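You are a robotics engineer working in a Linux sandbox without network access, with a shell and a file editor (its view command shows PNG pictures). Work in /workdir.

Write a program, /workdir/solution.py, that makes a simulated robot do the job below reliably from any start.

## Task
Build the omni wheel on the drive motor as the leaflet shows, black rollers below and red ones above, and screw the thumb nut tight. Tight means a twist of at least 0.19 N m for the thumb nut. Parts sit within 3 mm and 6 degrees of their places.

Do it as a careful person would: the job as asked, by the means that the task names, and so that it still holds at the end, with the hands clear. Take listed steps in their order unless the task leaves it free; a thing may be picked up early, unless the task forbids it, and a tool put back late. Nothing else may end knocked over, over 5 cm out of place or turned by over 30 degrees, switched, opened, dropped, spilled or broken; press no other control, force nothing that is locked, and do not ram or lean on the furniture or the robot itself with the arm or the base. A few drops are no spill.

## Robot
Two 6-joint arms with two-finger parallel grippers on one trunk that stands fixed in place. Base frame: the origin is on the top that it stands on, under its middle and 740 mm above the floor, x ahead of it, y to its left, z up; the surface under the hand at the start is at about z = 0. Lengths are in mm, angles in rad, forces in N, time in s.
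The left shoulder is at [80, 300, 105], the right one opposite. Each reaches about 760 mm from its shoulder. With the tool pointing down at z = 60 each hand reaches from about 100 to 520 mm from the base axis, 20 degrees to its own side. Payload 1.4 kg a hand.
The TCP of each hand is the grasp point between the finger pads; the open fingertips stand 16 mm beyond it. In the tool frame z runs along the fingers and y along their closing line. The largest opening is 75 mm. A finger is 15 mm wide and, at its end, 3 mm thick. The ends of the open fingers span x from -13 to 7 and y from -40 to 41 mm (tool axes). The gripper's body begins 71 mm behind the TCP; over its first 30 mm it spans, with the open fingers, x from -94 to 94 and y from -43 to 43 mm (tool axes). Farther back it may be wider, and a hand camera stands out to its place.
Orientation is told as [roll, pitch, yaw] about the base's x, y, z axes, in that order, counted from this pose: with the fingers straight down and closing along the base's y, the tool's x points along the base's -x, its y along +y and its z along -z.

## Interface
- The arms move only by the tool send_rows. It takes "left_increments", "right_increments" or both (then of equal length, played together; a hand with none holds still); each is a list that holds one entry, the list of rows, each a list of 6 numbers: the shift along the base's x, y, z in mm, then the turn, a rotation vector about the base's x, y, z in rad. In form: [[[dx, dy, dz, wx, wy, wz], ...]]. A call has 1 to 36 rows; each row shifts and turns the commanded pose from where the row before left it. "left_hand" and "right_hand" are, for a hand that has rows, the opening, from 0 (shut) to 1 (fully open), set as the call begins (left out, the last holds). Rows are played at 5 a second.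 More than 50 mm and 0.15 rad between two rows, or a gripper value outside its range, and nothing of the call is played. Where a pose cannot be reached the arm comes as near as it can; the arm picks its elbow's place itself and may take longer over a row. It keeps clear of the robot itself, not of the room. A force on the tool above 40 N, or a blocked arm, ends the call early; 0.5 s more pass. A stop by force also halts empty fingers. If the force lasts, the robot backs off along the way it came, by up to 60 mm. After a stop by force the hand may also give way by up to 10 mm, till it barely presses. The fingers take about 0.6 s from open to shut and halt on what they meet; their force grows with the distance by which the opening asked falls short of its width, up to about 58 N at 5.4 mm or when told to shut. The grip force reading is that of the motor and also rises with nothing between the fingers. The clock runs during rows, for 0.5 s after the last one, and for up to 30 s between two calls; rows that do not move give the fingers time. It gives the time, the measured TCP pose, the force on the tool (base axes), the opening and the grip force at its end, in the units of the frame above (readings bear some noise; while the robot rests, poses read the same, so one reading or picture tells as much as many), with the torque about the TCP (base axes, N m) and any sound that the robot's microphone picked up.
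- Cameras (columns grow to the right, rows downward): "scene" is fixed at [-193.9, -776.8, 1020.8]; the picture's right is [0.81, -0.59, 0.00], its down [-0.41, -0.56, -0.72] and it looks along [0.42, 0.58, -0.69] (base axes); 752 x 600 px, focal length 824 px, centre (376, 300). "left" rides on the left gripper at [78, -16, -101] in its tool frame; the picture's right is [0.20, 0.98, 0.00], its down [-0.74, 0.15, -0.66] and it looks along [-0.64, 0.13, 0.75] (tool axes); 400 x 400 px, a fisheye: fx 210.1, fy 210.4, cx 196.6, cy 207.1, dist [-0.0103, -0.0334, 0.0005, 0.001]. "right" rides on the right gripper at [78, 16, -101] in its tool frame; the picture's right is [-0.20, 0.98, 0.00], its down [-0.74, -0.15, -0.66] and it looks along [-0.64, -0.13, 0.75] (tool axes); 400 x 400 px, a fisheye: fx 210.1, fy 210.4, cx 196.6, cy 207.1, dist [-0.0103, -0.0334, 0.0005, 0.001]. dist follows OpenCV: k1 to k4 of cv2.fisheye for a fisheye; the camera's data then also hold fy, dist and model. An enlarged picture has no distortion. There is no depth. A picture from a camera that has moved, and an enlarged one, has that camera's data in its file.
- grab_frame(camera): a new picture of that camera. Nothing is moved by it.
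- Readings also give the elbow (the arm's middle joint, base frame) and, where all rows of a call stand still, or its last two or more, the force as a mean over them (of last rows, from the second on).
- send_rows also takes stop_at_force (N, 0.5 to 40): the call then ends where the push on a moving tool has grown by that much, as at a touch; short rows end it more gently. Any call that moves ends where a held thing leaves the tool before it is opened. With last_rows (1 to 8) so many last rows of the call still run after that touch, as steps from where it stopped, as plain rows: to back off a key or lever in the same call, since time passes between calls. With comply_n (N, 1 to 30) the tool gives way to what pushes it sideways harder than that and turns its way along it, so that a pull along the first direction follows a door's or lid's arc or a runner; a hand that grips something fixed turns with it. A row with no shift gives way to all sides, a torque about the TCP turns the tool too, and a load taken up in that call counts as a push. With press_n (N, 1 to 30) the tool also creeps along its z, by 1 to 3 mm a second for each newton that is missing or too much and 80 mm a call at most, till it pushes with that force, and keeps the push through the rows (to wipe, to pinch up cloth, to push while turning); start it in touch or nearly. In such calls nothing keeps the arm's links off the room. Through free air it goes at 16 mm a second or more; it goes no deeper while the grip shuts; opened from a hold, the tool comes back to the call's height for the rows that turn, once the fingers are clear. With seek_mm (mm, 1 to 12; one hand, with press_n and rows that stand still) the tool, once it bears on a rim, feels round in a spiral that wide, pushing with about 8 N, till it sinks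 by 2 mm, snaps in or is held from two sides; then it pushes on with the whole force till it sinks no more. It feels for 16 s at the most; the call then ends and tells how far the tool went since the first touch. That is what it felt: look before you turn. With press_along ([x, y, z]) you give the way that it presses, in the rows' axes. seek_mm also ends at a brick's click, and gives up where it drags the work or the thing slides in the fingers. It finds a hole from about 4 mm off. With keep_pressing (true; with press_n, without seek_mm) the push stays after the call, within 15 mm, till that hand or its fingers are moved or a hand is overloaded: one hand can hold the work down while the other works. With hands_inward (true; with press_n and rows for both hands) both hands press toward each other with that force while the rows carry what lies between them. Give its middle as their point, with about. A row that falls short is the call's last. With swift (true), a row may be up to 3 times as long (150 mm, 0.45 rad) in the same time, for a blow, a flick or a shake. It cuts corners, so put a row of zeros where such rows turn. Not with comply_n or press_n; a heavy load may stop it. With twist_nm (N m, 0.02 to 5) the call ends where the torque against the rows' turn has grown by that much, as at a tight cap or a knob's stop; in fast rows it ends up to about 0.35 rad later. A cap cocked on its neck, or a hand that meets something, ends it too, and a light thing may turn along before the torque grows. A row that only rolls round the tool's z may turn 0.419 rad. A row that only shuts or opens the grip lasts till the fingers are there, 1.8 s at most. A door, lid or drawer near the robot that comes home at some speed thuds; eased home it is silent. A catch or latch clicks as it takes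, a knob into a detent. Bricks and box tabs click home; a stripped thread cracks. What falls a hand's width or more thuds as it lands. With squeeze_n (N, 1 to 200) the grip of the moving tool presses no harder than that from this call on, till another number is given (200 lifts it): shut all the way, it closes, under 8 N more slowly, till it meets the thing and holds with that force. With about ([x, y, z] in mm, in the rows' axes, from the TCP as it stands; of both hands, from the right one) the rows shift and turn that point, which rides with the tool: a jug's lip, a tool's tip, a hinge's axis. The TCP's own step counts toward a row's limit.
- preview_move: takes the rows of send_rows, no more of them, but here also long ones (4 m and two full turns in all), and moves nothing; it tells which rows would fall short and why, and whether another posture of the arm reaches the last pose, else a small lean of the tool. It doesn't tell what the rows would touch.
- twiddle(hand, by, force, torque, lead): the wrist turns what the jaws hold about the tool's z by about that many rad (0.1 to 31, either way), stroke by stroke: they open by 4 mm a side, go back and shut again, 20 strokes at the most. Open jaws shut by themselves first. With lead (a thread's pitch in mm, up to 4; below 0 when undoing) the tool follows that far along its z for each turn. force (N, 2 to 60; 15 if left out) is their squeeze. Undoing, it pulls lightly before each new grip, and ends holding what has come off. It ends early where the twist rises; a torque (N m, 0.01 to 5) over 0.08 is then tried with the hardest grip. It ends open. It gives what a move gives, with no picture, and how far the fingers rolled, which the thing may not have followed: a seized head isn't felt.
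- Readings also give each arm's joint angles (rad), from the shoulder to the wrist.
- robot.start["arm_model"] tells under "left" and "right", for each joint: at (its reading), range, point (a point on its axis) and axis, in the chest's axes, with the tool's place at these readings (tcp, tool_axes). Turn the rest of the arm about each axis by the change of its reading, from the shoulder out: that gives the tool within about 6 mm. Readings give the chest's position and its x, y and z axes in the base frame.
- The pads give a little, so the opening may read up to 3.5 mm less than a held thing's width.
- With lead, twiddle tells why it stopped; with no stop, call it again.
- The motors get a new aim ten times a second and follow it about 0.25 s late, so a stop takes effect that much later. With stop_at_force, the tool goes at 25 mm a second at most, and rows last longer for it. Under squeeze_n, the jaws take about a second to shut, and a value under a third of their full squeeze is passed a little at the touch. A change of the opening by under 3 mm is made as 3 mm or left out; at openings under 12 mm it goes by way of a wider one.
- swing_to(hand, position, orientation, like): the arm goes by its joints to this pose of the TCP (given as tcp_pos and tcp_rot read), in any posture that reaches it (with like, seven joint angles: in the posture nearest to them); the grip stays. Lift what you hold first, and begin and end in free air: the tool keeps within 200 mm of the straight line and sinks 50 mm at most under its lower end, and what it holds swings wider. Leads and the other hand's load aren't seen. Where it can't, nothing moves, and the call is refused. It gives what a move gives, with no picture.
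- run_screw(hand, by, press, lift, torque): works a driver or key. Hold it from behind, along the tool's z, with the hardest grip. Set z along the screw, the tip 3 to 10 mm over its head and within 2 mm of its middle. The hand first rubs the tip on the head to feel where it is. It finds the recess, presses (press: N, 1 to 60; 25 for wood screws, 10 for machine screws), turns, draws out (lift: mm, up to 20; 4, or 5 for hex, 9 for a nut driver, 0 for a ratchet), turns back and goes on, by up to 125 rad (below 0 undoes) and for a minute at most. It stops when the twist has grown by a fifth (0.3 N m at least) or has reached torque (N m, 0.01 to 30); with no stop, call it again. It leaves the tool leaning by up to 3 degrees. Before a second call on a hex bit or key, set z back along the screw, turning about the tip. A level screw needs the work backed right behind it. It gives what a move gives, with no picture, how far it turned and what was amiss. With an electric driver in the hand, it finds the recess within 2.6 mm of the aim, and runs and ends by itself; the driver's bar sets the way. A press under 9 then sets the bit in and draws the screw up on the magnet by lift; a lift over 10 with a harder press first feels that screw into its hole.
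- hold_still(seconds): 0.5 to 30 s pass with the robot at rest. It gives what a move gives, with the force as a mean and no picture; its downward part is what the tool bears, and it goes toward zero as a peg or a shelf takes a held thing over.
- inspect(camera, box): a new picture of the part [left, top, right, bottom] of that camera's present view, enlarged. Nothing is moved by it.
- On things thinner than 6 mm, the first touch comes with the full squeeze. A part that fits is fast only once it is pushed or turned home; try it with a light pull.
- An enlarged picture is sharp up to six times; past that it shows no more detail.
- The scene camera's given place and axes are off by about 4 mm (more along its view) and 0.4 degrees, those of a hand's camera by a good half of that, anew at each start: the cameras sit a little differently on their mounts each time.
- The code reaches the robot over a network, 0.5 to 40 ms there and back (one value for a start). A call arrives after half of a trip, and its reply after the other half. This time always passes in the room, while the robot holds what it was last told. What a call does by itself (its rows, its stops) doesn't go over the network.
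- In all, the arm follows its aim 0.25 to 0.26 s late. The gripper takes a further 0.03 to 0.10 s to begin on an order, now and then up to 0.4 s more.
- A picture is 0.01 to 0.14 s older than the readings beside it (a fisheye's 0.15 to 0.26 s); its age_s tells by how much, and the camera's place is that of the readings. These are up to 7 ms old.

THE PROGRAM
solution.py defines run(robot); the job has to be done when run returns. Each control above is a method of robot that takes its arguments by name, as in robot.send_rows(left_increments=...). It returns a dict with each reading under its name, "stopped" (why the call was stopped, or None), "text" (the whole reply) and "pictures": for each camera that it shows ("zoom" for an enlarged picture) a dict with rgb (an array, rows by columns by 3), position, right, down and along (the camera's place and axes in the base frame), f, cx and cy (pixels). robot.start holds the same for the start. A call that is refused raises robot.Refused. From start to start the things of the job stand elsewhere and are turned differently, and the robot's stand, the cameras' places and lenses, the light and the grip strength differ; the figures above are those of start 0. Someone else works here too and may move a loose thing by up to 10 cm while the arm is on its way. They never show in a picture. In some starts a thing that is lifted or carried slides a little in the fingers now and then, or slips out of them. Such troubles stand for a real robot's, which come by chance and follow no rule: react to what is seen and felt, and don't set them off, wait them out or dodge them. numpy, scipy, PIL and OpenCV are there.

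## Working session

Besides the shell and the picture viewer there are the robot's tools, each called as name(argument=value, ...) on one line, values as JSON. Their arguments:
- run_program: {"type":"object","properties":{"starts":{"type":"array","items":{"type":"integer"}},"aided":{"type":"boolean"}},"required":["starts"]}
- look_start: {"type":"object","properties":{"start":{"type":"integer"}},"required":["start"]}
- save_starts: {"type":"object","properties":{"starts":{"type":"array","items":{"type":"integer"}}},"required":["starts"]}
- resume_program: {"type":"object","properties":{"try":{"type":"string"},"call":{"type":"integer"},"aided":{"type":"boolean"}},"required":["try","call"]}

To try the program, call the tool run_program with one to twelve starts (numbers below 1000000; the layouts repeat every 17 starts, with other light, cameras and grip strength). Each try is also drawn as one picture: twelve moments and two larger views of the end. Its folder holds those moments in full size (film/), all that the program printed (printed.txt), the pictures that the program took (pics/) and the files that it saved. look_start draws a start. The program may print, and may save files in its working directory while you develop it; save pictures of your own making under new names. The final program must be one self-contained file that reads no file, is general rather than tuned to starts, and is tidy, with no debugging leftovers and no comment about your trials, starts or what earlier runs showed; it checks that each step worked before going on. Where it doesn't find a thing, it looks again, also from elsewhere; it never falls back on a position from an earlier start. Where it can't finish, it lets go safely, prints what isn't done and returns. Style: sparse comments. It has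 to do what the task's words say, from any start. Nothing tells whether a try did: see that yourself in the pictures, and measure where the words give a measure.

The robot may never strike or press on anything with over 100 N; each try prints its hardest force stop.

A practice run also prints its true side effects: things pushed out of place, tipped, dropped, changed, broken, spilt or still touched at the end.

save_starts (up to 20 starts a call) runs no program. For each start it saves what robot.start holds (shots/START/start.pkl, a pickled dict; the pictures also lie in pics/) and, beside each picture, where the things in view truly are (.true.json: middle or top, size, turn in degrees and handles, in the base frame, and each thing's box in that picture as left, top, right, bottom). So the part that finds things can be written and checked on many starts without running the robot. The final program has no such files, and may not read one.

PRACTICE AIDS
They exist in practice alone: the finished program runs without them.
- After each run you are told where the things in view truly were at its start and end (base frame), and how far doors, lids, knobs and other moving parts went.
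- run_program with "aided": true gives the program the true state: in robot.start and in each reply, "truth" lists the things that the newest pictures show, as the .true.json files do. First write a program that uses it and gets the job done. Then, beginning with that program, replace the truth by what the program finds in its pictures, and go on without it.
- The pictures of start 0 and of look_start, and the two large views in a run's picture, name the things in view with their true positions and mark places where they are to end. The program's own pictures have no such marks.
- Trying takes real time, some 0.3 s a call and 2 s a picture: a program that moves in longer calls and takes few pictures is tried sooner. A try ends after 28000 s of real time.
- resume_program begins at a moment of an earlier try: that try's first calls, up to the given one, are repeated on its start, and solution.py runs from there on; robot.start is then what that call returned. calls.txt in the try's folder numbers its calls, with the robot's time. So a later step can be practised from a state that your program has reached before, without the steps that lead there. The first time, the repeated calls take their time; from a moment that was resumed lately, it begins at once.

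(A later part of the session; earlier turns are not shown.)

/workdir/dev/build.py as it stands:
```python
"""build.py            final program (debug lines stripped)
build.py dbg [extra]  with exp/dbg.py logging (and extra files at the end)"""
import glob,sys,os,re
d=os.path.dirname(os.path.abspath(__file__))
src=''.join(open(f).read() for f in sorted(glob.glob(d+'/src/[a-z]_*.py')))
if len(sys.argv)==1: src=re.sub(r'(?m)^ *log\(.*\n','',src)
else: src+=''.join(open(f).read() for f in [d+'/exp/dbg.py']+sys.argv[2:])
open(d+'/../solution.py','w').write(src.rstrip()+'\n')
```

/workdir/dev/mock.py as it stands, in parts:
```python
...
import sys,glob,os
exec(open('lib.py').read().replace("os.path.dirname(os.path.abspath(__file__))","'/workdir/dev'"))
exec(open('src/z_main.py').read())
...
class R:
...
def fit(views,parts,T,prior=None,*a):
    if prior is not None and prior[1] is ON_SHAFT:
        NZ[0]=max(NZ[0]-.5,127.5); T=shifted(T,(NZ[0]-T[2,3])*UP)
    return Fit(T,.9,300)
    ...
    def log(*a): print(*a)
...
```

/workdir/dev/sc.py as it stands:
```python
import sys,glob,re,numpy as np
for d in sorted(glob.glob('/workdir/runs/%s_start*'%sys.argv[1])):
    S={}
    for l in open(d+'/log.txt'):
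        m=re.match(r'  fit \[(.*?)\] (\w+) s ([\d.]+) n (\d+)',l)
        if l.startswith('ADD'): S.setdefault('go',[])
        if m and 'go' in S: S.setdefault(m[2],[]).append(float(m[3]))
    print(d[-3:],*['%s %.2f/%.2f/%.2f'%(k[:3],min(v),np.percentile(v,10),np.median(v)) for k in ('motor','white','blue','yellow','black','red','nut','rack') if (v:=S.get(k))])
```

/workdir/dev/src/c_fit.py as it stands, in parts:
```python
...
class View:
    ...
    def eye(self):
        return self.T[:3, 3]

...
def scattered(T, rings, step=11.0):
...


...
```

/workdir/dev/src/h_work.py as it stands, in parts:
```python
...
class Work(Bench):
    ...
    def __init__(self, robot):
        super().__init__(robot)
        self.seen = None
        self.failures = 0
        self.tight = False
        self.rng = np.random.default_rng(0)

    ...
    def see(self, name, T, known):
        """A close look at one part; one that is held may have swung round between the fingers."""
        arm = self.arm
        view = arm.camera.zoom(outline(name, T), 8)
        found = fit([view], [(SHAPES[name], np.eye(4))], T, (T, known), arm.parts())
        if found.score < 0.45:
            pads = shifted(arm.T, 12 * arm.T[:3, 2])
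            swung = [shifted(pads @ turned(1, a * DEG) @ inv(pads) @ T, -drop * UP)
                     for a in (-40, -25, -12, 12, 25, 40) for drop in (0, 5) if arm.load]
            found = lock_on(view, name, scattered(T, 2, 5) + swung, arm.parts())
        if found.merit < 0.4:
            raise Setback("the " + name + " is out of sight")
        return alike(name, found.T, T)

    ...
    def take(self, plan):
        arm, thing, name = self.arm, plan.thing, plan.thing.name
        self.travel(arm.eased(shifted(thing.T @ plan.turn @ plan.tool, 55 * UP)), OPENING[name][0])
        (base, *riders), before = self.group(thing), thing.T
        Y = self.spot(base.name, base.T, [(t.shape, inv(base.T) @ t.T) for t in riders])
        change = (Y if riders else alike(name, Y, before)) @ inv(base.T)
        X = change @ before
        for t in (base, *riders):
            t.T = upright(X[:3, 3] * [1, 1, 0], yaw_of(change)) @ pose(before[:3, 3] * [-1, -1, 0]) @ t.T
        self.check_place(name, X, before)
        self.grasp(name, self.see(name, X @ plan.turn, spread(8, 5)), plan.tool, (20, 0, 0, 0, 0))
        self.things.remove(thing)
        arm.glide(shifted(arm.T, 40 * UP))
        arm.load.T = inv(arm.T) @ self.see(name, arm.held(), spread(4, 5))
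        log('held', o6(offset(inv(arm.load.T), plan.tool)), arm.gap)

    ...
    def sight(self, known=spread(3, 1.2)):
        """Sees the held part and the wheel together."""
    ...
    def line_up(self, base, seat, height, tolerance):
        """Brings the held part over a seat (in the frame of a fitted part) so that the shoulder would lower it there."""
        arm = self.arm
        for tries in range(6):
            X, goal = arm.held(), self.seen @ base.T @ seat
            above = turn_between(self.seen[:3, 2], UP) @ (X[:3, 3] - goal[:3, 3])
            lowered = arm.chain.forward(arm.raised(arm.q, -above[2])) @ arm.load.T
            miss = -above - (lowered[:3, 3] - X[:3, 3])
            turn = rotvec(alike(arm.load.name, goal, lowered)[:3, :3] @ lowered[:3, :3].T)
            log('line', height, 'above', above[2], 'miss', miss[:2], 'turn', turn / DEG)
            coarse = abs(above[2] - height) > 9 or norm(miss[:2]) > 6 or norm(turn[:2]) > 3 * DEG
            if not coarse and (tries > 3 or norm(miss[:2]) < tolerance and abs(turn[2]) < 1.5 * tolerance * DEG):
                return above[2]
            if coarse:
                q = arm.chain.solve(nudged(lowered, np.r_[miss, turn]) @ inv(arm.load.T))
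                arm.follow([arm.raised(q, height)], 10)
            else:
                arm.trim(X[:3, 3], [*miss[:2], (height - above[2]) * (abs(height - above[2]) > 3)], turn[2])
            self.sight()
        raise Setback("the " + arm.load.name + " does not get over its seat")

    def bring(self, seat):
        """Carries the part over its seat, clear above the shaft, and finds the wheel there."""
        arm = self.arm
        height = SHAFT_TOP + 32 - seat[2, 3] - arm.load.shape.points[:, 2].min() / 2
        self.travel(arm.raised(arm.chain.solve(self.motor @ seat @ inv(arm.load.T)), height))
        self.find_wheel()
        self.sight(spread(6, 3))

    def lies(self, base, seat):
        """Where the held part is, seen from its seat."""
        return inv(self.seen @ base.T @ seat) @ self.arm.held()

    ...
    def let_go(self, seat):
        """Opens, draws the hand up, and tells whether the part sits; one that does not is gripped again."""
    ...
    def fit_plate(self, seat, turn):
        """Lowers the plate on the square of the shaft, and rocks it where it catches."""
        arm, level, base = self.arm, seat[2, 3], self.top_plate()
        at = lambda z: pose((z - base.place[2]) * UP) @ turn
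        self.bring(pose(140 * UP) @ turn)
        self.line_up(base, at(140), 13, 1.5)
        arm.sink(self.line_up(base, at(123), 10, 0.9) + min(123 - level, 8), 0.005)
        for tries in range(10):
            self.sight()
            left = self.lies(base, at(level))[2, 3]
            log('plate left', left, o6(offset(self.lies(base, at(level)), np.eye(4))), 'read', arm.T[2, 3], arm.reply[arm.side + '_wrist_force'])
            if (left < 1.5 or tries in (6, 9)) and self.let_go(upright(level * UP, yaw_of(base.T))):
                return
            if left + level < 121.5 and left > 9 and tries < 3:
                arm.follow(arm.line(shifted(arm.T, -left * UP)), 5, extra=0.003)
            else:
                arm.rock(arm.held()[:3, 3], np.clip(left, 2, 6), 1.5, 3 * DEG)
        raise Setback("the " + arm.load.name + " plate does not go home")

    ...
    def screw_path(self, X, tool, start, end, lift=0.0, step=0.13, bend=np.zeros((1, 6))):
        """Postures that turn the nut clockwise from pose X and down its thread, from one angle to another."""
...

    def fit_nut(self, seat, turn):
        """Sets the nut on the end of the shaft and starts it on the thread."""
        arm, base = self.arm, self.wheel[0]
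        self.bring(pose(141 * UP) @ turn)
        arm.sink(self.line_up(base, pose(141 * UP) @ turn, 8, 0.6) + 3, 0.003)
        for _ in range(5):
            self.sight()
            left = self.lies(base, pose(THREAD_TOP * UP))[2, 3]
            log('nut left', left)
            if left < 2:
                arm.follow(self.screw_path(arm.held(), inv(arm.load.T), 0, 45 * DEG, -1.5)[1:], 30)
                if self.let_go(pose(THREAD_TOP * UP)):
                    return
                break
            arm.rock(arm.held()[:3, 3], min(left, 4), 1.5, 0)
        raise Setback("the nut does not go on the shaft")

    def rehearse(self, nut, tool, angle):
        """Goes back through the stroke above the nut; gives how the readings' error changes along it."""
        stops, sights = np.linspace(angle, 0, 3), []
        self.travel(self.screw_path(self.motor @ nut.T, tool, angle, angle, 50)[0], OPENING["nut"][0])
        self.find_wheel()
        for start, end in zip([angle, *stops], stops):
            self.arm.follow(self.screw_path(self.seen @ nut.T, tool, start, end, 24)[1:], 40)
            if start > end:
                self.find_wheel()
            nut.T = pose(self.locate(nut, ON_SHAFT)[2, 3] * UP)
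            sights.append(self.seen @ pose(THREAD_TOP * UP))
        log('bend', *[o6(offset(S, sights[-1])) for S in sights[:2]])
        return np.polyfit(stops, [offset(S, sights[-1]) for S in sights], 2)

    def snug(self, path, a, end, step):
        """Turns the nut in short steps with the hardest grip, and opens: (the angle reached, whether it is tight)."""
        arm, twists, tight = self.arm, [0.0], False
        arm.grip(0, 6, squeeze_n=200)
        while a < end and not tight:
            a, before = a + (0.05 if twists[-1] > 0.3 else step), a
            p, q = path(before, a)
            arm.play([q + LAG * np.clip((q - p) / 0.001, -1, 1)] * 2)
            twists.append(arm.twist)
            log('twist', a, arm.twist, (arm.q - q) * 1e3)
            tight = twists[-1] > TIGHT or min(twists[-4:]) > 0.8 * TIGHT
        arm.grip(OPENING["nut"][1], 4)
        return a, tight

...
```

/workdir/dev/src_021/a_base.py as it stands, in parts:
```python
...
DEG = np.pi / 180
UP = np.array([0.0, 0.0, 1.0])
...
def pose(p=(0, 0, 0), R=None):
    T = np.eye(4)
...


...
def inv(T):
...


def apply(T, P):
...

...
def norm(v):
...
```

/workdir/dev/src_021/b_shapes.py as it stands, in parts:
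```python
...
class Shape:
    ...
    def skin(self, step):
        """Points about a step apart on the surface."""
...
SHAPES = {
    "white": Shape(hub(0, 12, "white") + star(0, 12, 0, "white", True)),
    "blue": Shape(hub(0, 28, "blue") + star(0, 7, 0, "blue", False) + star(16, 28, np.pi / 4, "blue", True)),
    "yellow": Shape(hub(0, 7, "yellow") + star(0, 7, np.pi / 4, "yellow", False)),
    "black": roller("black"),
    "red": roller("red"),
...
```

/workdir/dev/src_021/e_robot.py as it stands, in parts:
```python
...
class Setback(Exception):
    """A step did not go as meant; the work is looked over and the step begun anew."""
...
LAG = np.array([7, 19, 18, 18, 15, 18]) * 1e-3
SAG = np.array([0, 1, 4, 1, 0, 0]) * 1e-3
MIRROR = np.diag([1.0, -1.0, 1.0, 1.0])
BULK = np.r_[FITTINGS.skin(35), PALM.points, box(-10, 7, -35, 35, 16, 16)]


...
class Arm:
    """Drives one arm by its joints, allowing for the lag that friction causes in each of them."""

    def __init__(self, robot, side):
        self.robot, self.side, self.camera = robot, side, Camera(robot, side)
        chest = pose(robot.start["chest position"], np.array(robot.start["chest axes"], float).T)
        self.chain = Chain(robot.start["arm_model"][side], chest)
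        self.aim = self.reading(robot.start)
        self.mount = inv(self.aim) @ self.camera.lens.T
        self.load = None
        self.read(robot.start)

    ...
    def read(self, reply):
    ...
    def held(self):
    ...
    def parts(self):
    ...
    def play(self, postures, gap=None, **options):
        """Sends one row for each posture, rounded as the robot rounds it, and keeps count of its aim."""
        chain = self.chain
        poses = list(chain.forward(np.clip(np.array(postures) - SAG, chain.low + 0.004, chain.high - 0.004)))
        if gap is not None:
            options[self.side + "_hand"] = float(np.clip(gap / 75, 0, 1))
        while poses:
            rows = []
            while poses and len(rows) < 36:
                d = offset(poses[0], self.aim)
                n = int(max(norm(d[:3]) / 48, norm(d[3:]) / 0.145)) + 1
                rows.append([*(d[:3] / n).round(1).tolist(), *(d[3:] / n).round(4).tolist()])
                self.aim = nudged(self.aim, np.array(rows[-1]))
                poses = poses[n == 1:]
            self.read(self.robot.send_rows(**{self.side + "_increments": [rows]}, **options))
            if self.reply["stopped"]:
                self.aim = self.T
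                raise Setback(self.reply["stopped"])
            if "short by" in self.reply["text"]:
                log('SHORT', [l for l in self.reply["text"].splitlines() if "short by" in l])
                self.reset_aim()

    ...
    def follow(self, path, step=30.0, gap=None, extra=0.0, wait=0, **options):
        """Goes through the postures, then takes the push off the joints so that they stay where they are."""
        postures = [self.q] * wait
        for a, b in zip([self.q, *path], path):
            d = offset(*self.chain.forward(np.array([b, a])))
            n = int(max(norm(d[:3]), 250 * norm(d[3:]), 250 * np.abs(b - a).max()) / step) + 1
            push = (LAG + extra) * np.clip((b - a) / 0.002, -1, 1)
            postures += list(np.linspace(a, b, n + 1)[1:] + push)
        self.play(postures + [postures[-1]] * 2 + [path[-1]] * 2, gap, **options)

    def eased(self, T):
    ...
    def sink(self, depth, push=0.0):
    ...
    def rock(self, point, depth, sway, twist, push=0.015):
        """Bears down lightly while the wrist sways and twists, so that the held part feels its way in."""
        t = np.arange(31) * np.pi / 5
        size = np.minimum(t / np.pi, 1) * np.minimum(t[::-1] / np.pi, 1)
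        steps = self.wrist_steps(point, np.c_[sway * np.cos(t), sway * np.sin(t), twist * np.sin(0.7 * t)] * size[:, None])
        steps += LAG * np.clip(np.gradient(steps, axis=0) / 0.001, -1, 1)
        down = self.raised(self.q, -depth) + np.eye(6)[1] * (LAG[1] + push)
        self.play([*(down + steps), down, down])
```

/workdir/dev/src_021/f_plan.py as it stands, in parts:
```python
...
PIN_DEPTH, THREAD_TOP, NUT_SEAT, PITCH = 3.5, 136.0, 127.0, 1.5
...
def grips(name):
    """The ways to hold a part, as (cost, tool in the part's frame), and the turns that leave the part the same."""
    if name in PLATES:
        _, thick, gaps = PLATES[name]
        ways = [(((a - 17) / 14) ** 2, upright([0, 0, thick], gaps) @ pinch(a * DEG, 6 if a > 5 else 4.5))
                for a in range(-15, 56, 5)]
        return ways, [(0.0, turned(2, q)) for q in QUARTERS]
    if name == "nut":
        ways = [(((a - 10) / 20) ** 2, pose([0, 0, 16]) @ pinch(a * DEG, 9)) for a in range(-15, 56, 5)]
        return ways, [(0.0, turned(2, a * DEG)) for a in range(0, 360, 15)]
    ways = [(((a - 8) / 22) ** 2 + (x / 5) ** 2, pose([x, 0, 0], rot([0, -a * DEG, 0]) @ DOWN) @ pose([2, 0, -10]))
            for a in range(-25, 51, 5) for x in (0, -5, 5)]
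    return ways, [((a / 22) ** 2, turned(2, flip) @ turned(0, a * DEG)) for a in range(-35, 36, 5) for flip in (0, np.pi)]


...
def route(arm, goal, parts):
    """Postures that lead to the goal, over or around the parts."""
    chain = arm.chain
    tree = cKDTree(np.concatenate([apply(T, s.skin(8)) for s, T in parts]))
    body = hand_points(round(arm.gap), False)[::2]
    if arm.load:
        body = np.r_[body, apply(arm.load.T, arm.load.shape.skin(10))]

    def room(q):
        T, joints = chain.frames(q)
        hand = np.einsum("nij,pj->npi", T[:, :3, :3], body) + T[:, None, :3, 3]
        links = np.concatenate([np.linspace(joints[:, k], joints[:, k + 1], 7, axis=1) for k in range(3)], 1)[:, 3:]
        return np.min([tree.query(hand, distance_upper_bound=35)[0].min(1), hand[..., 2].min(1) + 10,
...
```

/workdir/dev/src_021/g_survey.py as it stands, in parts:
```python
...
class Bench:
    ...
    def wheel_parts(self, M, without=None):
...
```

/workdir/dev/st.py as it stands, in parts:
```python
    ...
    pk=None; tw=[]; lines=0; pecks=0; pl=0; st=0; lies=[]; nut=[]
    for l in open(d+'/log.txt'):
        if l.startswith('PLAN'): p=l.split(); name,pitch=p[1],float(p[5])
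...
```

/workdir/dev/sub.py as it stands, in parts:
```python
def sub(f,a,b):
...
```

```bash
cd /workdir/dev; cat > /tmp/ed.py <<'EOF'
import sys; sys.path.insert(0,'/workdir/dev')
from sub import sub
sub('e','''SAG = np.array([0, 1, 4, 1, 0, 0]) * 1e-3
''','''SAG = np.array([0, 1, 4, 1, 0, 0]) * 1e-3
LAG_GAIN = np.array([0.3, 0.2, 0.2, 0.2, 0.25, 0.3])
SAG_GAIN = np.array([0.0, 0.4, 0.4, 0.4, 0.25, 0.15])
''')
sub('e','''    """Drives one arm by its joints, allowing for the lag that friction causes in each of them."""''','''    """Drives one arm by its joints, allowing for each one's sag under gravity and lag from friction."""''')
sub('e','''        self.load = None
        self.read(robot.start)''','''        self.load, self.lag, self.sag = None, LAG, SAG
        self.read(robot.start)''')
sub('e','np.array(postures) - SAG,','np.array(postures) - self.sag,')
sub('e','''            push = (LAG + extra) * np.clip((b - a) / 0.002, -1, 1)
            postures += list(np.linspace(a, b, n + 1)[1:] + push)
        self.play(postures + [postures[-1]] * 2 + [path[-1]] * 2, gap, **options)
''','''            way = np.clip((b - a) / 0.002, -1, 1)
            postures += list(np.linspace(a, b, n + 1)[1:] + (self.lag + extra) * way)
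        self.play(postures + [postures[-1]] * 2 + [b] * 2, gap, **options)
        log('  mv', self.side, step, extra, gap, *[np.round(1e3 * x, 1).tolist() for x in (b, b - a, self.q - b, self.sag, self.lag)])
        if not extra and gap != 0:
            miss = np.clip(self.q - b, -0.02, 0.02) * np.abs(way)
            self.sag = np.clip(self.sag + SAG_GAIN * miss, -0.03, 0.03)
            self.lag = np.clip(self.lag - LAG_GAIN * miss * way, 0.4 * LAG, 2 * LAG)
''')
sub('e','steps += LAG * np.clip','steps += self.lag * np.clip')
sub('e','(LAG[1] + push)','(self.lag[1] + push)')
sub('h','q + LAG * np.clip','q + arm.lag * np.clip')
sub('f','6 if a > 5 else 4.5','6 if 5 < a < 30 else 4.8')
sub('f','''    tree = cKDTree(np.concatenate([apply(T, s.skin(8)) for s, T in parts]))
''','''    tree = cKDTree(np.concatenate([apply(T, s.skin(8)) + droop * UP for s, T in parts for droop in (0, 15)]))
''')
sub('h','SHAFT_TOP + 32','SHAFT_TOP + 38')
sub('h','''        self.seen = None
''','''        self.seen = np.eye(4)
''')
sub('h','''        found = fit([view], [(SHAPES[name], np.eye(4))], T, (T, known), arm.parts())
''','''        blockers = arm.parts() + (self.wheel_parts(self.seen) if norm((T - self.seen)[:2, 3]) < 65 else [])
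        found = fit([view], [(SHAPES[name], np.eye(4))], T, (T, known), blockers)
''')
sub('h','scattered(T, 2, 5) + swung, arm.parts())','scattered(T, 2, 5) + swung, blockers)')
sub('h','plan.tool, (20, 0, 0, 0, 0))','plan.tool, (20, 0, 0, 0, 0, 0))')
sub('h','''        for tries in range(6):
            X, goal''','''        for tries in range(10):
            X, goal''')
sub('h','''            if not coarse and (tries > 3 or norm(miss[:2]) < tolerance and abs(turn[2]) < 1.5 * tolerance * DEG):
''','''            if not coarse and max(norm(miss[:2]), abs(turn[2]) / (1.5 * DEG)) < tolerance * max(tries / 2.5, 1):
''')
s=open('/workdir/dev/src/h_work.py').read()
def cut(a,b):
    i=s.index(a); j=s.index(b,i) if b else len(s); return s[i:j]
sub('h',cut('    def fit_nut(','    def rehearse'),'''    def fit_nut(self, seat, turn):
        """Sets the nut on the end of the shaft and starts it on the thread."""
        arm, base = self.arm, self.wheel[0]
        self.bring(pose(141 * UP) @ turn)
        for tries in range(8):
            if tries % 2:
                arm.rock(arm.held()[:3, 3], 4, 1.5, 0)
            else:
                arm.sink(self.line_up(base, pose(141 * UP) @ turn, 8, 0.6) + 5, 0.003)
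            self.sight()
            log('nut left', self.lies(base, pose(THREAD_TOP * UP))[2, 3])
            if self.lies(base, pose(THREAD_TOP * UP))[2, 3] < 2:
                arm.follow(self.screw_path(arm.held(), inv(arm.load.T), 0, 45 * DEG, -1.5)[1:], 30, 0)
                if self.let_go(pose(THREAD_TOP * UP)):
                    return
                break
        raise Setback("the nut does not go on the shaft")

''')
EOF
python3 /tmp/ed.py; sed -i 's/175-S/181-S/' p3.py; python3 mock.py 10 & python3 p3.py 15 4 2 9 ; wait; for s in 54 55 56 57 59 60 62 63 64 65 66; do grep -h "nut left" ../runs/021_start$s/log.txt | cut -c10- | tr '\n' ' '; echo -n "| "; done; grep -c SHORT ../runs/021*/log.txt | tr '\n' ' ' | sed 's#../runs/021_start##g; s#/log.txt##g'
```

```text
The wheel is built and the nut is tight.
10 {'rows': 282, 't': 652.3999999999982, 'swing': 33, 'pic': 231}
15 whL30/1 blL20/11 blR25/2 blR20/0 blR10/0 blL40/4 reL45/8 reR40/4 reR15/0 reR15/0 yeL35/3 nuL40/3 23s
4 whL15/0 blR15/2 blR10/0 blR10/0 blR10/0 blL20/1 reR15/2 reR15/0 reR10/0 reR10/0 yeR15/0 nuR20/0 17s
2 whL15/0 blL10/0 blL5/0 blL25/1 blR10/1 blL15/1 reL15/1 reL20/1 reL5/1 reL25/1 yeL15/0 nuL5/6 15s
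9 whL20/0 blL30/1 blR15/1 blR10/0 blR10/0 blL20/1 reL30/2 reR20/1 reR15/0 reR10/0 yeL15/1 nuL25/5 18s
0.26 | -0.16 | 0.63 | 0.49 | 1.76 | 6.63 0.13 | 6.33 6.19 6.14 6.21 6.19 6.41 -0.55 | -0.08 | 0.90 | 2.12 1.13 | 2.43 0.67 | 54:0 55:0 56:0 57:0 59:0 60:0 61:0 62:0 63:0 64:0 65:0 66:0 
```

```bash
cd /workdir/dev; python3 build.py dbg
```

```text
(no output)
```

run_program(starts=[66,68,69,70,72,75,77,78,83,84,95,100], aided=true)

```text
start 66: the program ran to its end; ended at 1030 s after 774 calls; force stops 0; side effects: none; picture: runs/022_start66/film.png
truly, at the start (base frame, mm): drive motor middle [456.0, -13.0, 72.0], turned 49.0 degrees; white star plate middle [143.0, 29.0, 6.0], turned -11.0 degrees; blue star plate middle [420.0, 429.0, 23.0], turned 174.0 degrees; yellow star plate middle [452.0, 205.0, 18.0], turned -81.0 degrees; black roller middle [392.0, -170.0, 22.0], turned -97.0 degrees; black roller middle [431.0, -266.0, 22.0], turned -97.0 degrees; black roller middle [492.0, -182.0, 22.0], turned -97.0 degrees; black roller middle [531.0, -278.0, 22.0], turned -97.0 degrees; red roller middle [382.0, -260.0, 22.0], turned -97.0 degrees; red roller middle [442.0, -176.0, 22.0], turned -97.0 degrees; red roller middle [481.0, -272.0, 22.0], turned -97.0 degrees; red roller middle [541.0, -188.0, 22.0], turned -97.0 degrees; thumb nut middle [278.0, 35.0, 8.0], turned -143.0 degrees; round block middle [310.0, 240.0, 7.0], turned -90.0 degrees; round block middle [452.0, 205.0, 7.0], turned -81.0 degrees; roller rack middle [462.0, -224.0, 13.0], turned -97.0 degrees
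truly, at the end (base frame, mm): drive motor middle [456.0, -13.0, 72.0], turned 49.0 degrees; white star plate middle [456.0, -13.0, 86.0], turned -41.0 degrees; blue star plate middle [456.0, -13.0, 106.0], turned 139.0 degrees; yellow star plate middle [456.0, -13.0, 124.0], turned 139.0 degrees; black roller middle [486.0, 22.0, 89.0], turned -41.0 degrees; black roller middle [490.0, -44.0, 89.0], turned 48.0 degrees; black roller middle [421.0, 17.0, 89.0], turned -132.0 degrees; black roller middle [426.0, -48.0, 89.0], turned 138.0 degrees; red roller middle [502.0, -11.0, 117.0], turned -87.0 degrees; red roller middle [459.0, -59.0, 117.0], turned -176.0 degrees; red roller middle [453.0, 32.0, 117.0], turned -176.0 degrees; red roller middle [410.0, -16.0, 117.0], turned -86.0 degrees; thumb nut middle [456.0, -13.0, 135.0], turned -50.0 degrees; round block middle [365.0, 427.0, 7.0], turned -98.0 degrees; round block middle [310.0, 240.0, 7.0], turned -90.0 degrees; round block middle [453.0, 205.0, 7.0], turned -81.0 degrees
Setback: the black lies elsewhere
Setback: the motor lies elsewhere
Setback: the motor lies elsewhere
The wheel is built and the nut is tight.

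start 68: the program ran to its end; ended at 1050 s after 722 calls; force stops 0; side effects: none; picture: runs/022_start68/film.png
truly, at the start (base frame, mm): drive motor middle [306.0, -49.0, 72.0], turned -79.0 degrees; white star plate middle [257.0, 181.0, 20.0], turned -108.0 degrees; blue star plate middle [344.0, 416.0, 14.0], turned -60.0 degrees; yellow star plate middle [432.0, 213.0, 18.0], turned -110.0 degrees; black roller middle [356.0, -203.0, 22.0], turned -117.0 degrees; black roller middle [359.0, -306.0, 22.0], turned -117.0 degrees; black roller middle [445.0, -249.0, 22.0], turned -117.0 degrees; black roller middle [448.0, -352.0, 22.0], turned -117.0 degrees; red roller middle [315.0, -283.0, 22.0], turned -117.0 degrees; red roller middle [400.0, -226.0, 22.0], turned -117.0 degrees; red roller middle [403.0, -329.0, 22.0], turned -117.0 degrees; red roller middle [489.0, -272.0, 22.0], turned -117.0 degrees; thumb nut middle [477.0, 35.0, 8.0], turned -148.0 degrees; roller rack middle [402.0, -278.0, 13.0], turned -117.0 degrees; round block middle [397.0, 352.0, 7.0], turned -115.0 degrees; round block middle [432.0, 213.0, 7.0], turned -110.0 degrees
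truly, at the end (base frame, mm): drive motor middle [306.0, -49.0, 72.0], turned -79.0 degrees; white star plate middle [306.0, -50.0, 86.0], turned -169.0 degrees; blue star plate middle [306.0, -49.0, 106.0], turned -170.0 degrees; yellow star plate middle [307.0, -50.0, 124.0], turned -169.0 degrees; black roller middle [262.0, -58.0, 89.0], turned 101.0 degrees; black roller middle [315.0, -94.0, 89.0], turned -169.0 degrees; black roller middle [352.0, -41.0, 89.0], turned -79.0 degrees; red roller middle [280.0, -87.0, 117.0], turned -34.0 degrees; red roller middle [268.0, -23.0, 117.0], turned -125.0 degrees; red roller middle [332.0, -12.0, 117.0], turned 145.0 degrees; red roller middle [344.0, -75.0, 117.0], turned -125.0 degrees; thumb nut middle [306.0, -49.0, 135.0], turned -118.0 degrees; round block middle [397.0, 352.0, 7.0], turned -115.0 degrees; round block middle [276.0, 196.0, 7.0], turned -117.0 degrees; roller rack middle [403.0, -278.0, 13.0], turned -118.0 degrees; round block middle [432.0, 214.0, 7.0], turned -110.0 degrees
Setback: the motor lies elsewhere
Setback: the motor lies elsewhere
The wheel is built and the nut is tight.

start 69: the program ran to its end; ended at 945 s after 711 calls; force stops 0; side effects: none; picture: runs/022_start69/film.png
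truly, at the start (base frame, mm): drive motor middle [309.0, 23.0, 72.0], turned 68.0 degrees; white star plate middle [156.0, 171.0, 6.0], turned 179.0 degrees; blue star plate middle [428.0, 455.0, 26.0], turned 125.0 degrees; yellow star plate middle [431.0, 244.0, 18.0], turned -90.0 degrees; black roller middle [251.0, -147.0, 22.0], turned -98.0 degrees; black roller middle [289.0, -243.0, 22.0], turned -98.0 degrees; black roller middle [350.0, -160.0, 22.0], turned -98.0 degrees; black roller middle [388.0, -256.0, 22.0], turned -98.0 degrees; red roller middle [239.0, -236.0, 22.0], turned -98.0 degrees; red roller middle [301.0, -153.0, 22.0], turned -98.0 degrees; red roller middle [338.0, -249.0, 22.0], turned -98.0 degrees; red roller middle [400.0, -166.0, 22.0], turned -98.0 degrees; thumb nut middle [459.0, 20.0, 8.0], turned 80.0 degrees; round block middle [431.0, 244.0, 7.0], turned -90.0 degrees; round block middle [310.0, 240.0, 7.0], turned -90.0 degrees; roller rack middle [320.0, -201.0, 13.0], turned -98.0 degrees
truly, at the end (base frame, mm): drive motor middle [309.0, 23.0, 72.0], turned 68.0 degrees; white star plate middle [309.0, 22.0, 86.0], turned 158.0 degrees; blue star plate middle [309.0, 22.0, 106.0], turned -22.0 degrees; yellow star plate middle [309.0, 22.0, 124.0], turned 158.0 degrees; black roller middle [326.0, 65.0, 89.0], turned -22.0 degrees; black roller middle [266.0, 39.0, 89.0], turned -112.0 degrees; black roller middle [291.0, -20.0, 89.0], turned -22.0 degrees; black roller middle [351.0, 5.0, 89.0], turned 68.0 degrees; red roller middle [291.0, 65.0, 117.0], turned 23.0 degrees; red roller middle [327.0, -20.0, 117.0], turned -157.0 degrees; red roller middle [267.0, 4.0, 117.0], turned -67.0 degrees; red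 roller middle [352.0, 40.0, 117.0], turned -67.0 degrees; thumb nut middle [309.0, 23.0, 135.0], turned 180.0 degrees; round block middle [310.0, 240.0, 7.0], turned -90.0 degrees; roller rack middle [319.0, -202.0, 13.0], turned -97.0 degrees; round block middle [431.0, 244.0, 7.0], turned -90.0 degrees
The wheel is built and the nut is tight.

start 70: the program ran to its end; ended at 914 s after 677 calls; force stops 0; side effects: none; picture: runs/022_start70/film.png
truly, at the start (base frame, mm): drive motor middle [232.0, 80.0, 72.0], turned -13.0 degrees; white star plate middle [219.0, 259.0, 18.0], turned 18.0 degrees; blue star plate middle [225.0, 534.0, 14.0], turned -135.0 degrees; yellow star plate middle [375.0, 350.0, 18.0], turned -82.0 degrees; black roller middle [186.0, -119.0, 22.0], turned -86.0 degrees; black roller middle [243.0, -205.0, 22.0], turned -86.0 degrees; black roller middle [286.0, -111.0, 22.0], turned -86.0 degrees; black roller middle [343.0, -197.0, 22.0], turned -86.0 degrees; red roller middle [193.0, -209.0, 22.0], turned -86.0 degrees; red roller middle [236.0, -115.0, 22.0], turned -86.0 degrees; red roller middle [293.0, -201.0, 22.0], turned -86.0 degrees; red roller middle [336.0, -108.0, 22.0], turned -86.0 degrees; thumb nut middle [349.0, 90.0, 8.0], turned 15.0 degrees; round block middle [375.0, 350.0, 7.0], turned -82.0 degrees; round block middle [241.0, 291.0, 7.0], turned -87.0 degrees; roller rack middle [265.0, -158.0, 13.0], turned -86.0 degrees
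truly, at the end (base frame, mm): drive motor middle [232.0, 80.0, 72.0], turned -13.0 degrees; white star plate middle [232.0, 80.0, 86.0], turned -13.0 degrees; blue star plate middle [233.0, 80.0, 106.0], turned 77.0 degrees; yellow star plate middle [232.0, 80.0, 124.0], turned 166.0 degrees; black roller middle [277.0, 70.0, 89.0], turned -103.0 degrees; black roller middle [221.0, 35.0, 89.0], turned -13.0 degrees; black roller middle [188.0, 91.0, 89.0], turned -103.0 degrees; black roller middle [242.0, 125.0, 89.0], turned -13.0 degrees; red roller middle [194.0, 55.0, 117.0], turned -59.0 degrees; red roller middle [271.0, 104.0, 117.0], turned -58.0 degrees; red roller middle [209.0, 120.0, 117.0], turned 32.0 degrees; red roller middle [257.0, 41.0, 117.0], turned 31.0 degrees; thumb nut middle [232.0, 80.0, 135.0], turned 75.0 degrees; round block middle [242.0, 292.0, 7.0], turned -87.0 degrees; round block middle [310.0, 493.0, 7.0], turned -53.0 degrees; round block middle [375.0, 350.0, 7.0], turned -82.0 degrees
Setback: the hand does not get to the nut
The wheel is built and the nut is tight.

start 72: the program ran to its end; ended at 1008 s after 721 calls; force stops 0; side effects: none; picture: runs/022_start72/film.png
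truly, at the start (base frame, mm): drive motor middle [318.0, 1.0, 72.0], turned 115.0 degrees; white star plate middle [183.0, -111.0, 6.0], turned 69.0 degrees; blue star plate middle [-150.0, 103.0, 24.0], turned 131.0 degrees; yellow star plate middle [173.0, 175.0, 18.0], turned -59.0 degrees; black roller middle [332.0, -287.0, 22.0], turned -20.0 degrees; black roller middle [434.0, -270.0, 22.0], turned -20.0 degrees; black roller middle [366.0, -193.0, 22.0], turned -20.0 degrees; black roller middle [468.0, -176.0, 22.0], turned -20.0 degrees; red roller middle [417.0, -317.0, 22.0], turned -20.0 degrees; red roller middle [349.0, -240.0, 22.0], turned -20.0 degrees; red roller middle [451.0, -223.0, 22.0], turned -20.0 degrees; red roller middle [383.0, -146.0, 22.0], turned -20.0 degrees; thumb nut middle [471.0, -55.0, 8.0], turned 11.0 degrees; wheel leaflet middle [404.0, 284.0, 133.0], turned -44.0 degrees; roller rack middle [400.0, -231.0, 13.0], turned -20.0 degrees; round block middle [173.0, 175.0, 7.0], turned -59.0 degrees
truly, at the end (base frame, mm): drive motor middle [318.0, 1.0, 72.0], turned 115.0 degrees; white star plate middle [318.0, 1.0, 86.0], turned -65.0 degrees; blue star plate middle [317.0, 1.0, 106.0], turned 115.0 degrees; yellow star plate middle [317.0, 1.0, 124.0], turned -65.0 degrees; black roller middle [336.0, -41.0, 89.0], turned 25.0 degrees; black roller middle [299.0, 42.0, 89.0], turned 25.0 degrees; black roller middle [276.0, -19.0, 89.0], turned 115.0 degrees; black roller middle [360.0, 20.0, 89.0], turned 114.0 degrees; red roller middle [333.0, 44.0, 117.0], turned -19.0 degrees; red roller middle [360.0, -15.0, 117.0], turned 70.0 degrees; red roller middle [275.0, 16.0, 117.0], turned 70.0 degrees; red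 roller middle [302.0, -43.0, 117.0], turned 160.0 degrees; thumb nut middle [318.0, 1.0, 135.0], turned 103.0 degrees; wheel leaflet middle [404.0, 284.0, 133.0], turned -44.0 degrees; round block middle [173.0, 176.0, 7.0], turned -59.0 degrees; roller rack middle [400.0, -233.0, 13.0], turned -20.0 degrees
Setback: the white lies elsewhere
Setback: the blue lies elsewhere
Setback: the motor lies elsewhere
Setback: the yellow lies elsewhere
The wheel is built and the nut is tight.

start 75: the program ran to its end; ended at 967 s after 705 calls; force stops 0; side effects: none; picture: runs/022_start75/film.png
truly, at the start (base frame, mm): drive motor middle [322.0, 116.0, 72.0], turned 7.0 degrees; white star plate middle [399.0, 451.0, 6.0], turned 131.0 degrees; blue star plate middle [200.0, 374.0, 14.0], turned -81.0 degrees; yellow star plate middle [464.0, 264.0, 18.0], turned -93.0 degrees; black roller middle [310.0, -141.0, 22.0], turned -117.0 degrees; black roller middle [314.0, -244.0, 22.0], turned -117.0 degrees; black roller middle [400.0, -186.0, 22.0], turned -117.0 degrees; black roller middle [404.0, -289.0, 22.0], turned -117.0 degrees; red roller middle [270.0, -221.0, 22.0], turned -117.0 degrees; red roller middle [355.0, -163.0, 22.0], turned -117.0 degrees; red roller middle [359.0, -266.0, 22.0], turned -117.0 degrees; red roller middle [444.0, -208.0, 22.0], turned -117.0 degrees; thumb nut middle [467.0, 36.0, 8.0], turned -155.0 degrees; round block middle [464.0, 264.0, 7.0], turned -93.0 degrees; roller rack middle [357.0, -215.0, 13.0], turned -117.0 degrees; round block middle [300.0, 390.0, 7.0], turned -90.0 degrees
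truly, at the end (base frame, mm): drive motor middle [322.0, 116.0, 72.0], turned 7.0 degrees; white star plate middle [322.0, 116.0, 86.0], turned 97.0 degrees; blue star plate middle [322.0, 116.0, 106.0], turned -83.0 degrees; yellow star plate middle [322.0, 116.0, 124.0], turned -83.0 degrees; black roller middle [327.0, 70.0, 89.0], turned 7.0 degrees; black roller middle [367.0, 122.0, 89.0], turned -83.0 degrees; black roller middle [316.0, 162.0, 89.0], turned -173.0 degrees; black roller middle [276.0, 110.0, 89.0], turned -83.0 degrees; red roller middle [350.0, 152.0, 117.0], turned -38.0 degrees; red roller middle [358.0, 88.0, 117.0], turned -128.0 degrees; red roller middle [286.0, 144.0, 117.0], turned -128.0 degrees; red roller middle [294.0, 80.0, 117.0], turned -38.0 degrees; thumb nut middle [322.0, 116.0, 135.0], turned -151.0 degrees; round block middle [300.0, 390.0, 7.0], turned -90.0 degrees; round block middle [260.0, 240.0, 7.0], turned -90.0 degrees; roller rack middle [357.0, -215.0, 13.0], turned -117.0 degrees
The wheel is built and the nut is tight.

start 77: the program ran to its end; ended at 939 s after 726 calls; force stops 0; side effects: none; picture: runs/022_start77/film.png
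truly, at the start (base frame, mm): drive motor middle [364.0, 22.0, 72.0], turned -72.0 degrees; white star plate middle [273.0, 182.0, 14.0], turned 102.0 degrees; blue star plate middle [206.0, 479.0, 14.0], turned 134.0 degrees; yellow star plate middle [433.0, 226.0, 18.0], turned -67.0 degrees; black roller middle [251.0, -253.0, 22.0], turned -57.0 degrees; black roller middle [342.0, -302.0, 22.0], turned -57.0 degrees; black roller middle [335.0, -199.0, 22.0], turned -57.0 degrees; black roller middle [426.0, -247.0, 22.0], turned -57.0 degrees; red roller middle [300.0, -329.0, 22.0], turned -57.0 degrees; red roller middle [293.0, -226.0, 22.0], turned -57.0 degrees; red roller middle [384.0, -274.0, 22.0], turned -57.0 degrees; red roller middle [377.0, -172.0, 22.0], turned -57.0 degrees; thumb nut middle [485.0, 40.0, 8.0], turned 7.0 degrees; round block middle [433.0, 226.0, 7.0], turned -67.0 degrees; roller rack middle [339.0, -250.0, 13.0], turned -57.0 degrees; round block middle [310.0, 240.0, 7.0], turned -90.0 degrees
truly, at the end (base frame, mm): drive motor middle [364.0, 22.0, 72.0], turned -72.0 degrees; white star plate middle [364.0, 22.0, 86.0], turned 18.0 degrees; blue star plate middle [363.0, 22.0, 106.0], turned 18.0 degrees; yellow star plate middle [364.0, 22.0, 124.0], turned 18.0 degrees; black roller middle [378.0, -22.0, 89.0], turned 19.0 degrees; black roller middle [321.0, 8.0, 89.0], turned 109.0 degrees; black roller middle [407.0, 37.0, 89.0], turned -72.0 degrees; black roller middle [349.0, 66.0, 89.0], turned 18.0 degrees; red roller middle [323.0, 43.0, 117.0], turned 63.0 degrees; red roller middle [384.0, 64.0, 117.0], turned -27.0 degrees; red roller middle [404.0, 2.0, 117.0], turned 64.0 degrees; red roller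 middle [343.0, -19.0, 117.0], turned -26.0 degrees; thumb nut middle [364.0, 22.0, 135.0], turned 79.0 degrees; round block middle [244.0, 399.0, 7.0], turned -111.0 degrees; roller rack middle [337.0, -251.0, 13.0], turned -57.0 degrees; round block middle [310.0, 240.0, 7.0], turned -90.0 degrees
Setback: the motor lies elsewhere
The wheel is built and the nut is tight.

start 78: the program ran to its end; ended at 1087 s after 752 calls; force stops 0; side effects: none; picture: runs/022_start78/film.png
truly, at the start (base frame, mm): drive motor middle [481.0, 47.0, 72.0], turned 103.0 degrees; white star plate middle [413.0, -182.0, 6.0], turned -49.0 degrees; blue star plate middle [694.0, 124.0, 14.0], turned 43.0 degrees; yellow star plate middle [666.0, -149.0, 18.0], turned -172.0 degrees; black roller middle [231.0, -28.0, 22.0], turned -166.0 degrees; black roller middle [155.0, -99.0, 22.0], turned -166.0 degrees; black roller middle [255.0, -125.0, 22.0], turned -166.0 degrees; black roller middle [180.0, -196.0, 22.0], turned -166.0 degrees; red roller middle [143.0, -50.0, 22.0], turned -166.0 degrees; red roller middle [243.0, -77.0, 22.0], turned -166.0 degrees; red roller middle [167.0, -147.0, 22.0], turned -166.0 degrees; red roller middle [267.0, -174.0, 22.0], turned -166.0 degrees; thumb nut middle [536.0, -201.0, 8.0], turned -72.0 degrees; wheel leaflet middle [439.0, -389.0, 133.0], turned 179.0 degrees; roller rack middle [205.0, -112.0, 13.0], turned -166.0 degrees; round block middle [666.0, -149.0, 7.0], turned -172.0 degrees
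truly, at the end (base frame, mm): drive motor middle [481.0, 47.0, 72.0], turned 103.0 degrees; white star plate middle [481.0, 47.0, 86.0], turned 12.0 degrees; blue star plate middle [481.0, 47.0, 106.0], turned 11.0 degrees; yellow star plate middle [481.0, 47.0, 124.0], turned -169.0 degrees; black roller middle [526.0, 57.0, 89.0], turned 101.0 degrees; black roller middle [490.0, 2.0, 89.0], turned -168.0 degrees; black roller middle [436.0, 38.0, 89.0], turned 102.0 degrees; black roller middle [471.0, 92.0, 89.0], turned 12.0 degrees; red roller middle [506.0, 85.0, 117.0], turned -34.0 degrees; red roller middle [519.0, 22.0, 117.0], turned -124.0 degrees; red roller middle [456.0, 9.0, 117.0], turned -34.0 degrees; red roller middle [442.0, 73.0, 117.0], turned -124.0 degrees; thumb nut middle [481.0, 47.0, 135.0], turned 9.0 degrees; wheel leaflet middle [439.0, -389.0, 133.0], turned 179.0 degrees; roller rack middle [205.0, -110.0, 13.0], turned -166.0 degrees
Setback: the motor lies elsewhere
Setback: the motor lies elsewhere
The wheel is built and the nut is tight.

start 83: the program ran to its end; ended at 1326 s after 1022 calls; force stops 0; side effects: none; picture: runs/022_start83/film.png
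truly, at the start (base frame, mm): drive motor middle [456.0, -13.0, 72.0], turned 49.0 degrees; white star plate middle [143.0, 29.0, 6.0], turned -11.0 degrees; blue star plate middle [420.0, 429.0, 23.0], turned 174.0 degrees; yellow star plate middle [452.0, 205.0, 18.0], turned -81.0 degrees; black roller middle [392.0, -170.0, 22.0], turned -97.0 degrees; black roller middle [431.0, -266.0, 22.0], turned -97.0 degrees; black roller middle [492.0, -182.0, 22.0], turned -97.0 degrees; black roller middle [531.0, -278.0, 22.0], turned -97.0 degrees; red roller middle [382.0, -260.0, 22.0], turned -97.0 degrees; red roller middle [442.0, -176.0, 22.0], turned -97.0 degrees; red roller middle [481.0, -272.0, 22.0], turned -97.0 degrees; red roller middle [541.0, -188.0, 22.0], turned -97.0 degrees; thumb nut middle [278.0, 35.0, 8.0], turned -143.0 degrees; round block middle [310.0, 240.0, 7.0], turned -90.0 degrees; round block middle [452.0, 205.0, 7.0], turned -81.0 degrees; roller rack middle [462.0, -224.0, 13.0], turned -97.0 degrees
truly, at the end (base frame, mm): drive motor middle [456.0, -13.0, 72.0], turned 49.0 degrees; white star plate middle [456.0, -13.0, 86.0], turned -41.0 degrees; blue star plate middle [456.0, -13.0, 106.0], turned 139.0 degrees; yellow star plate middle [456.0, -13.0, 124.0], turned -132.0 degrees; black roller middle [426.0, -47.0, 89.0], turned 139.0 degrees; black roller middle [486.0, 22.0, 89.0], turned -41.0 degrees; black roller middle [422.0, 17.0, 89.0], turned -131.0 degrees; black roller middle [491.0, -43.0, 89.0], turned -131.0 degrees; red roller middle [502.0, -10.0, 117.0], turned -86.0 degrees; red roller middle [454.0, 33.0, 117.0], turned -176.0 degrees; red roller middle [459.0, -59.0, 117.0], turned -176.0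 degrees; red roller middle [410.0, -16.0, 117.0], turned -87.0 degrees; thumb nut middle [456.0, -13.0, 135.0], turned -64.0 degrees; round block middle [365.0, 428.0, 7.0], turned -98.0 degrees; round block middle [310.0, 240.0, 7.0], turned -90.0 degrees; roller rack middle [463.0, -225.0, 13.0], turned -96.0 degrees
Setback: the black lies elsewhere
Setback: the black lies elsewhere
Setback: the hand does not get to the black
Setback: the black is not where it was
Setback: the black lies elsewhere
Setback: the blue lies elsewhere
Setback: the motor lies elsewhere
Setback: the motor lies elsewhere
Setback: the motor lies elsewhere
The wheel is built and the nut is tight.

start 84: the program ran to its end; ended at 1052 s after 728 calls; force stops 0; side effects: none; picture: runs/022_start84/film.png
truly, at the start (base frame, mm): drive motor middle [348.0, 52.0, 72.0], turned 153.0 degrees; white star plate middle [186.0, 137.0, 6.0], turned -90.0 degrees; blue star plate middle [205.0, 422.0, 23.0], turned -33.0 degrees; yellow star plate middle [442.0, 227.0, 18.0], turned -83.0 degrees; black roller middle [280.0, -142.0, 22.0], turned -77.0 degrees; black roller middle [349.0, -218.0, 22.0], turned -77.0 degrees; black roller middle [378.0, -120.0, 22.0], turned -77.0 degrees; black roller middle [446.0, -196.0, 22.0], turned -77.0 degrees; red roller middle [300.0, -229.0, 22.0], turned -77.0 degrees; red roller middle [329.0, -131.0, 22.0], turned -77.0 degrees; red roller middle [398.0, -207.0, 22.0], turned -77.0 degrees; red roller middle [426.0, -108.0, 22.0], turned -77.0 degrees; thumb nut middle [577.0, -188.0, 8.0], turned -140.0 degrees; round block middle [442.0, 227.0, 7.0], turned -83.0 degrees; round block middle [310.0, 240.0, 7.0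], turned -90.0 degrees; roller rack middle [364.0, -169.0, 13.0], turned -77.0 degrees
truly, at the end (base frame, mm): drive motor middle [348.0, 52.0, 72.0], turned 153.0 degrees; white star plate middle [348.0, 52.0, 86.0], turned -117.0 degrees; blue star plate middle [348.0, 52.0, 106.0], turned 153.0 degrees; yellow star plate middle [348.0, 51.0, 124.0], turned -118.0 degrees; black roller middle [389.0, 31.0, 89.0], turned -117.0 degrees; black roller middle [369.0, 93.0, 89.0], turned -28.0 degrees; black roller middle [326.0, 11.0, 89.0], turned 153.0 degrees; black roller middle [307.0, 73.0, 89.0], turned -117.0 degrees; red roller middle [392.0, 65.0, 117.0], turned -72.0 degrees; red roller middle [361.0, 8.0, 117.0], turned -162.0 degrees; red roller middle [304.0, 38.0, 117.0], turned -72.0 degrees; red roller middle [335.0, 95.0, 117.0], turned -162.0 degrees; thumb nut middle [348.0, 52.0, 135.0], turned -91.0 degrees; round block middle [249.0, 390.0, 7.0], turned -96.0 degrees; round block middle [310.0, 240.0, 7.0], turned -90.0 degrees; roller rack middle [362.0, -169.0, 13.0], turned -77.0 degrees
Setback: the white lies elsewhere
Setback: the black needs another hold
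The wheel is built and the nut is tight.

start 95: the program ran to its end; ended at 1255 s after 974 calls; force stops 0; side effects: none; picture: runs/022_start95/film.png
truly, at the start (base frame, mm): drive motor middle [481.0, 47.0, 72.0], turned 103.0 degrees; white star plate middle [413.0, -182.0, 6.0], turned -49.0 degrees; blue star plate middle [694.0, 124.0, 14.0], turned 43.0 degrees; yellow star plate middle [666.0, -149.0, 18.0], turned -172.0 degrees; black roller middle [231.0, -28.0, 22.0], turned -166.0 degrees; black roller middle [155.0, -99.0, 22.0], turned -166.0 degrees; black roller middle [255.0, -125.0, 22.0], turned -166.0 degrees; black roller middle [180.0, -196.0, 22.0], turned -166.0 degrees; red roller middle [143.0, -50.0, 22.0], turned -166.0 degrees; red roller middle [243.0, -77.0, 22.0], turned -166.0 degrees; red roller middle [167.0, -147.0, 22.0], turned -166.0 degrees; red roller middle [267.0, -174.0, 22.0], turned -166.0 degrees; thumb nut middle [536.0, -201.0, 8.0], turned -72.0 degrees; wheel leaflet middle [439.0, -389.0, 133.0], turned 179.0 degrees; roller rack middle [205.0, -112.0, 13.0], turned -166.0 degrees; round block middle [666.0, -149.0, 7.0], turned -172.0 degrees
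truly, at the end (base frame, mm): drive motor middle [481.0, 47.0, 72.0], turned 103.0 degrees; white star plate middle [481.0, 47.0, 86.0], turned 12.0 degrees; blue star plate middle [481.0, 47.0, 106.0], turned 11.0 degrees; yellow star plate middle [481.0, 47.0, 124.0], turned -168.0 degrees; black roller middle [471.0, 92.0, 89.0], turned 12.0 degrees; black roller middle [490.0, 3.0, 89.0], turned -168.0 degrees; black roller middle [526.0, 57.0, 89.0], turned 101.0 degrees; black roller middle [435.0, 39.0, 89.0], turned -78.0 degrees; red roller middle [506.0, 86.0, 117.0], turned -34.0 degrees; red roller middle [519.0, 22.0, 117.0], turned -123.0 degrees; red roller middle [455.0, 9.0, 117.0], turned 146.0 degrees; red roller middle [443.0, 73.0, 117.0], turned 56.0 degrees; thumb nut middle [481.0, 47.0, 135.0], turned -18.0 degrees; wheel leaflet middle [439.0, -389.0, 133.0], turned 179.0 degrees; roller rack middle [205.0, -110.0, 13.0], turned -166.0 degrees
Setback: the white needs another hold
Setback: the nut does not go on the shaft
Setback: the nut does not go on the shaft
The wheel is built and the nut is tight.

start 100: the program ran to its end; ended at 1140 s after 904 calls; force stops 0; side effects: none; picture: runs/022_start100/film.png
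truly, at the start (base frame, mm): drive motor middle [456.0, -13.0, 72.0], turned 49.0 degrees; white star plate middle [143.0, 29.0, 6.0], turned -11.0 degrees; blue star plate middle [420.0, 429.0, 23.0], turned 174.0 degrees; yellow star plate middle [452.0, 205.0, 18.0], turned -81.0 degrees; black roller middle [392.0, -170.0, 22.0], turned -97.0 degrees; black roller middle [431.0, -266.0, 22.0], turned -97.0 degrees; black roller middle [492.0, -182.0, 22.0], turned -97.0 degrees; black roller middle [531.0, -278.0, 22.0], turned -97.0 degrees; red roller middle [382.0, -260.0, 22.0], turned -97.0 degrees; red roller middle [442.0, -176.0, 22.0], turned -97.0 degrees; red roller middle [481.0, -272.0, 22.0], turned -97.0 degrees; red roller middle [541.0, -188.0, 22.0], turned -97.0 degrees; thumb nut middle [278.0, 35.0, 8.0], turned -143.0 degrees; round block middle [310.0, 240.0, 7.0], turned -90.0 degrees; round block middle [452.0, 205.0, 7.0], turned -81.0 degrees; roller rack middle [462.0, -224.0, 13.0], turned -97.0 degrees
truly, at the end (base frame, mm): drive motor middle [456.0, -13.0, 72.0], turned 49.0 degrees; white star plate middle [456.0, -13.0, 86.0], turned 49.0 degrees; blue star plate middle [456.0, -13.0, 106.0], turned 139.0 degrees; yellow star plate middle [456.0, -13.0, 124.0], turned 139.0 degrees; black roller middle [486.0, 22.0, 89.0], turned -41.0 degrees; black roller middle [491.0, -44.0, 89.0], turned 49.0 degrees; black roller middle [421.0, 17.0, 89.0], turned -131.0 degrees; black roller middle [426.0, -48.0, 89.0], turned 139.0 degrees; red roller middle [502.0, -10.0, 117.0], turned -86.0 degrees; red roller middle [459.0, -59.0, 117.0], turned -176.0 degrees; red roller middle [453.0, 32.0, 117.0], turned -176.0 degrees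; red roller middle [411.0, -16.0, 117.0], turned -86.0 degrees; thumb nut middle [456.0, -13.0, 135.0], turned -78.0 degrees; round block middle [365.0, 427.0, 7.0], turned -99.0 degrees; round block middle [310.0, 240.0, 7.0], turned -90.0 degrees; round block middle [452.0, 205.0, 7.0], turned -81.0 degrees
Setback: the white lies elsewhere
Setback: the black lies elsewhere
Setback: the blue lies elsewhere
Setback: the motor lies elsewhere
Setback: the motor lies elsewhere
Setback: the motor lies elsewhere
The wheel is built and the nut is tight.
```

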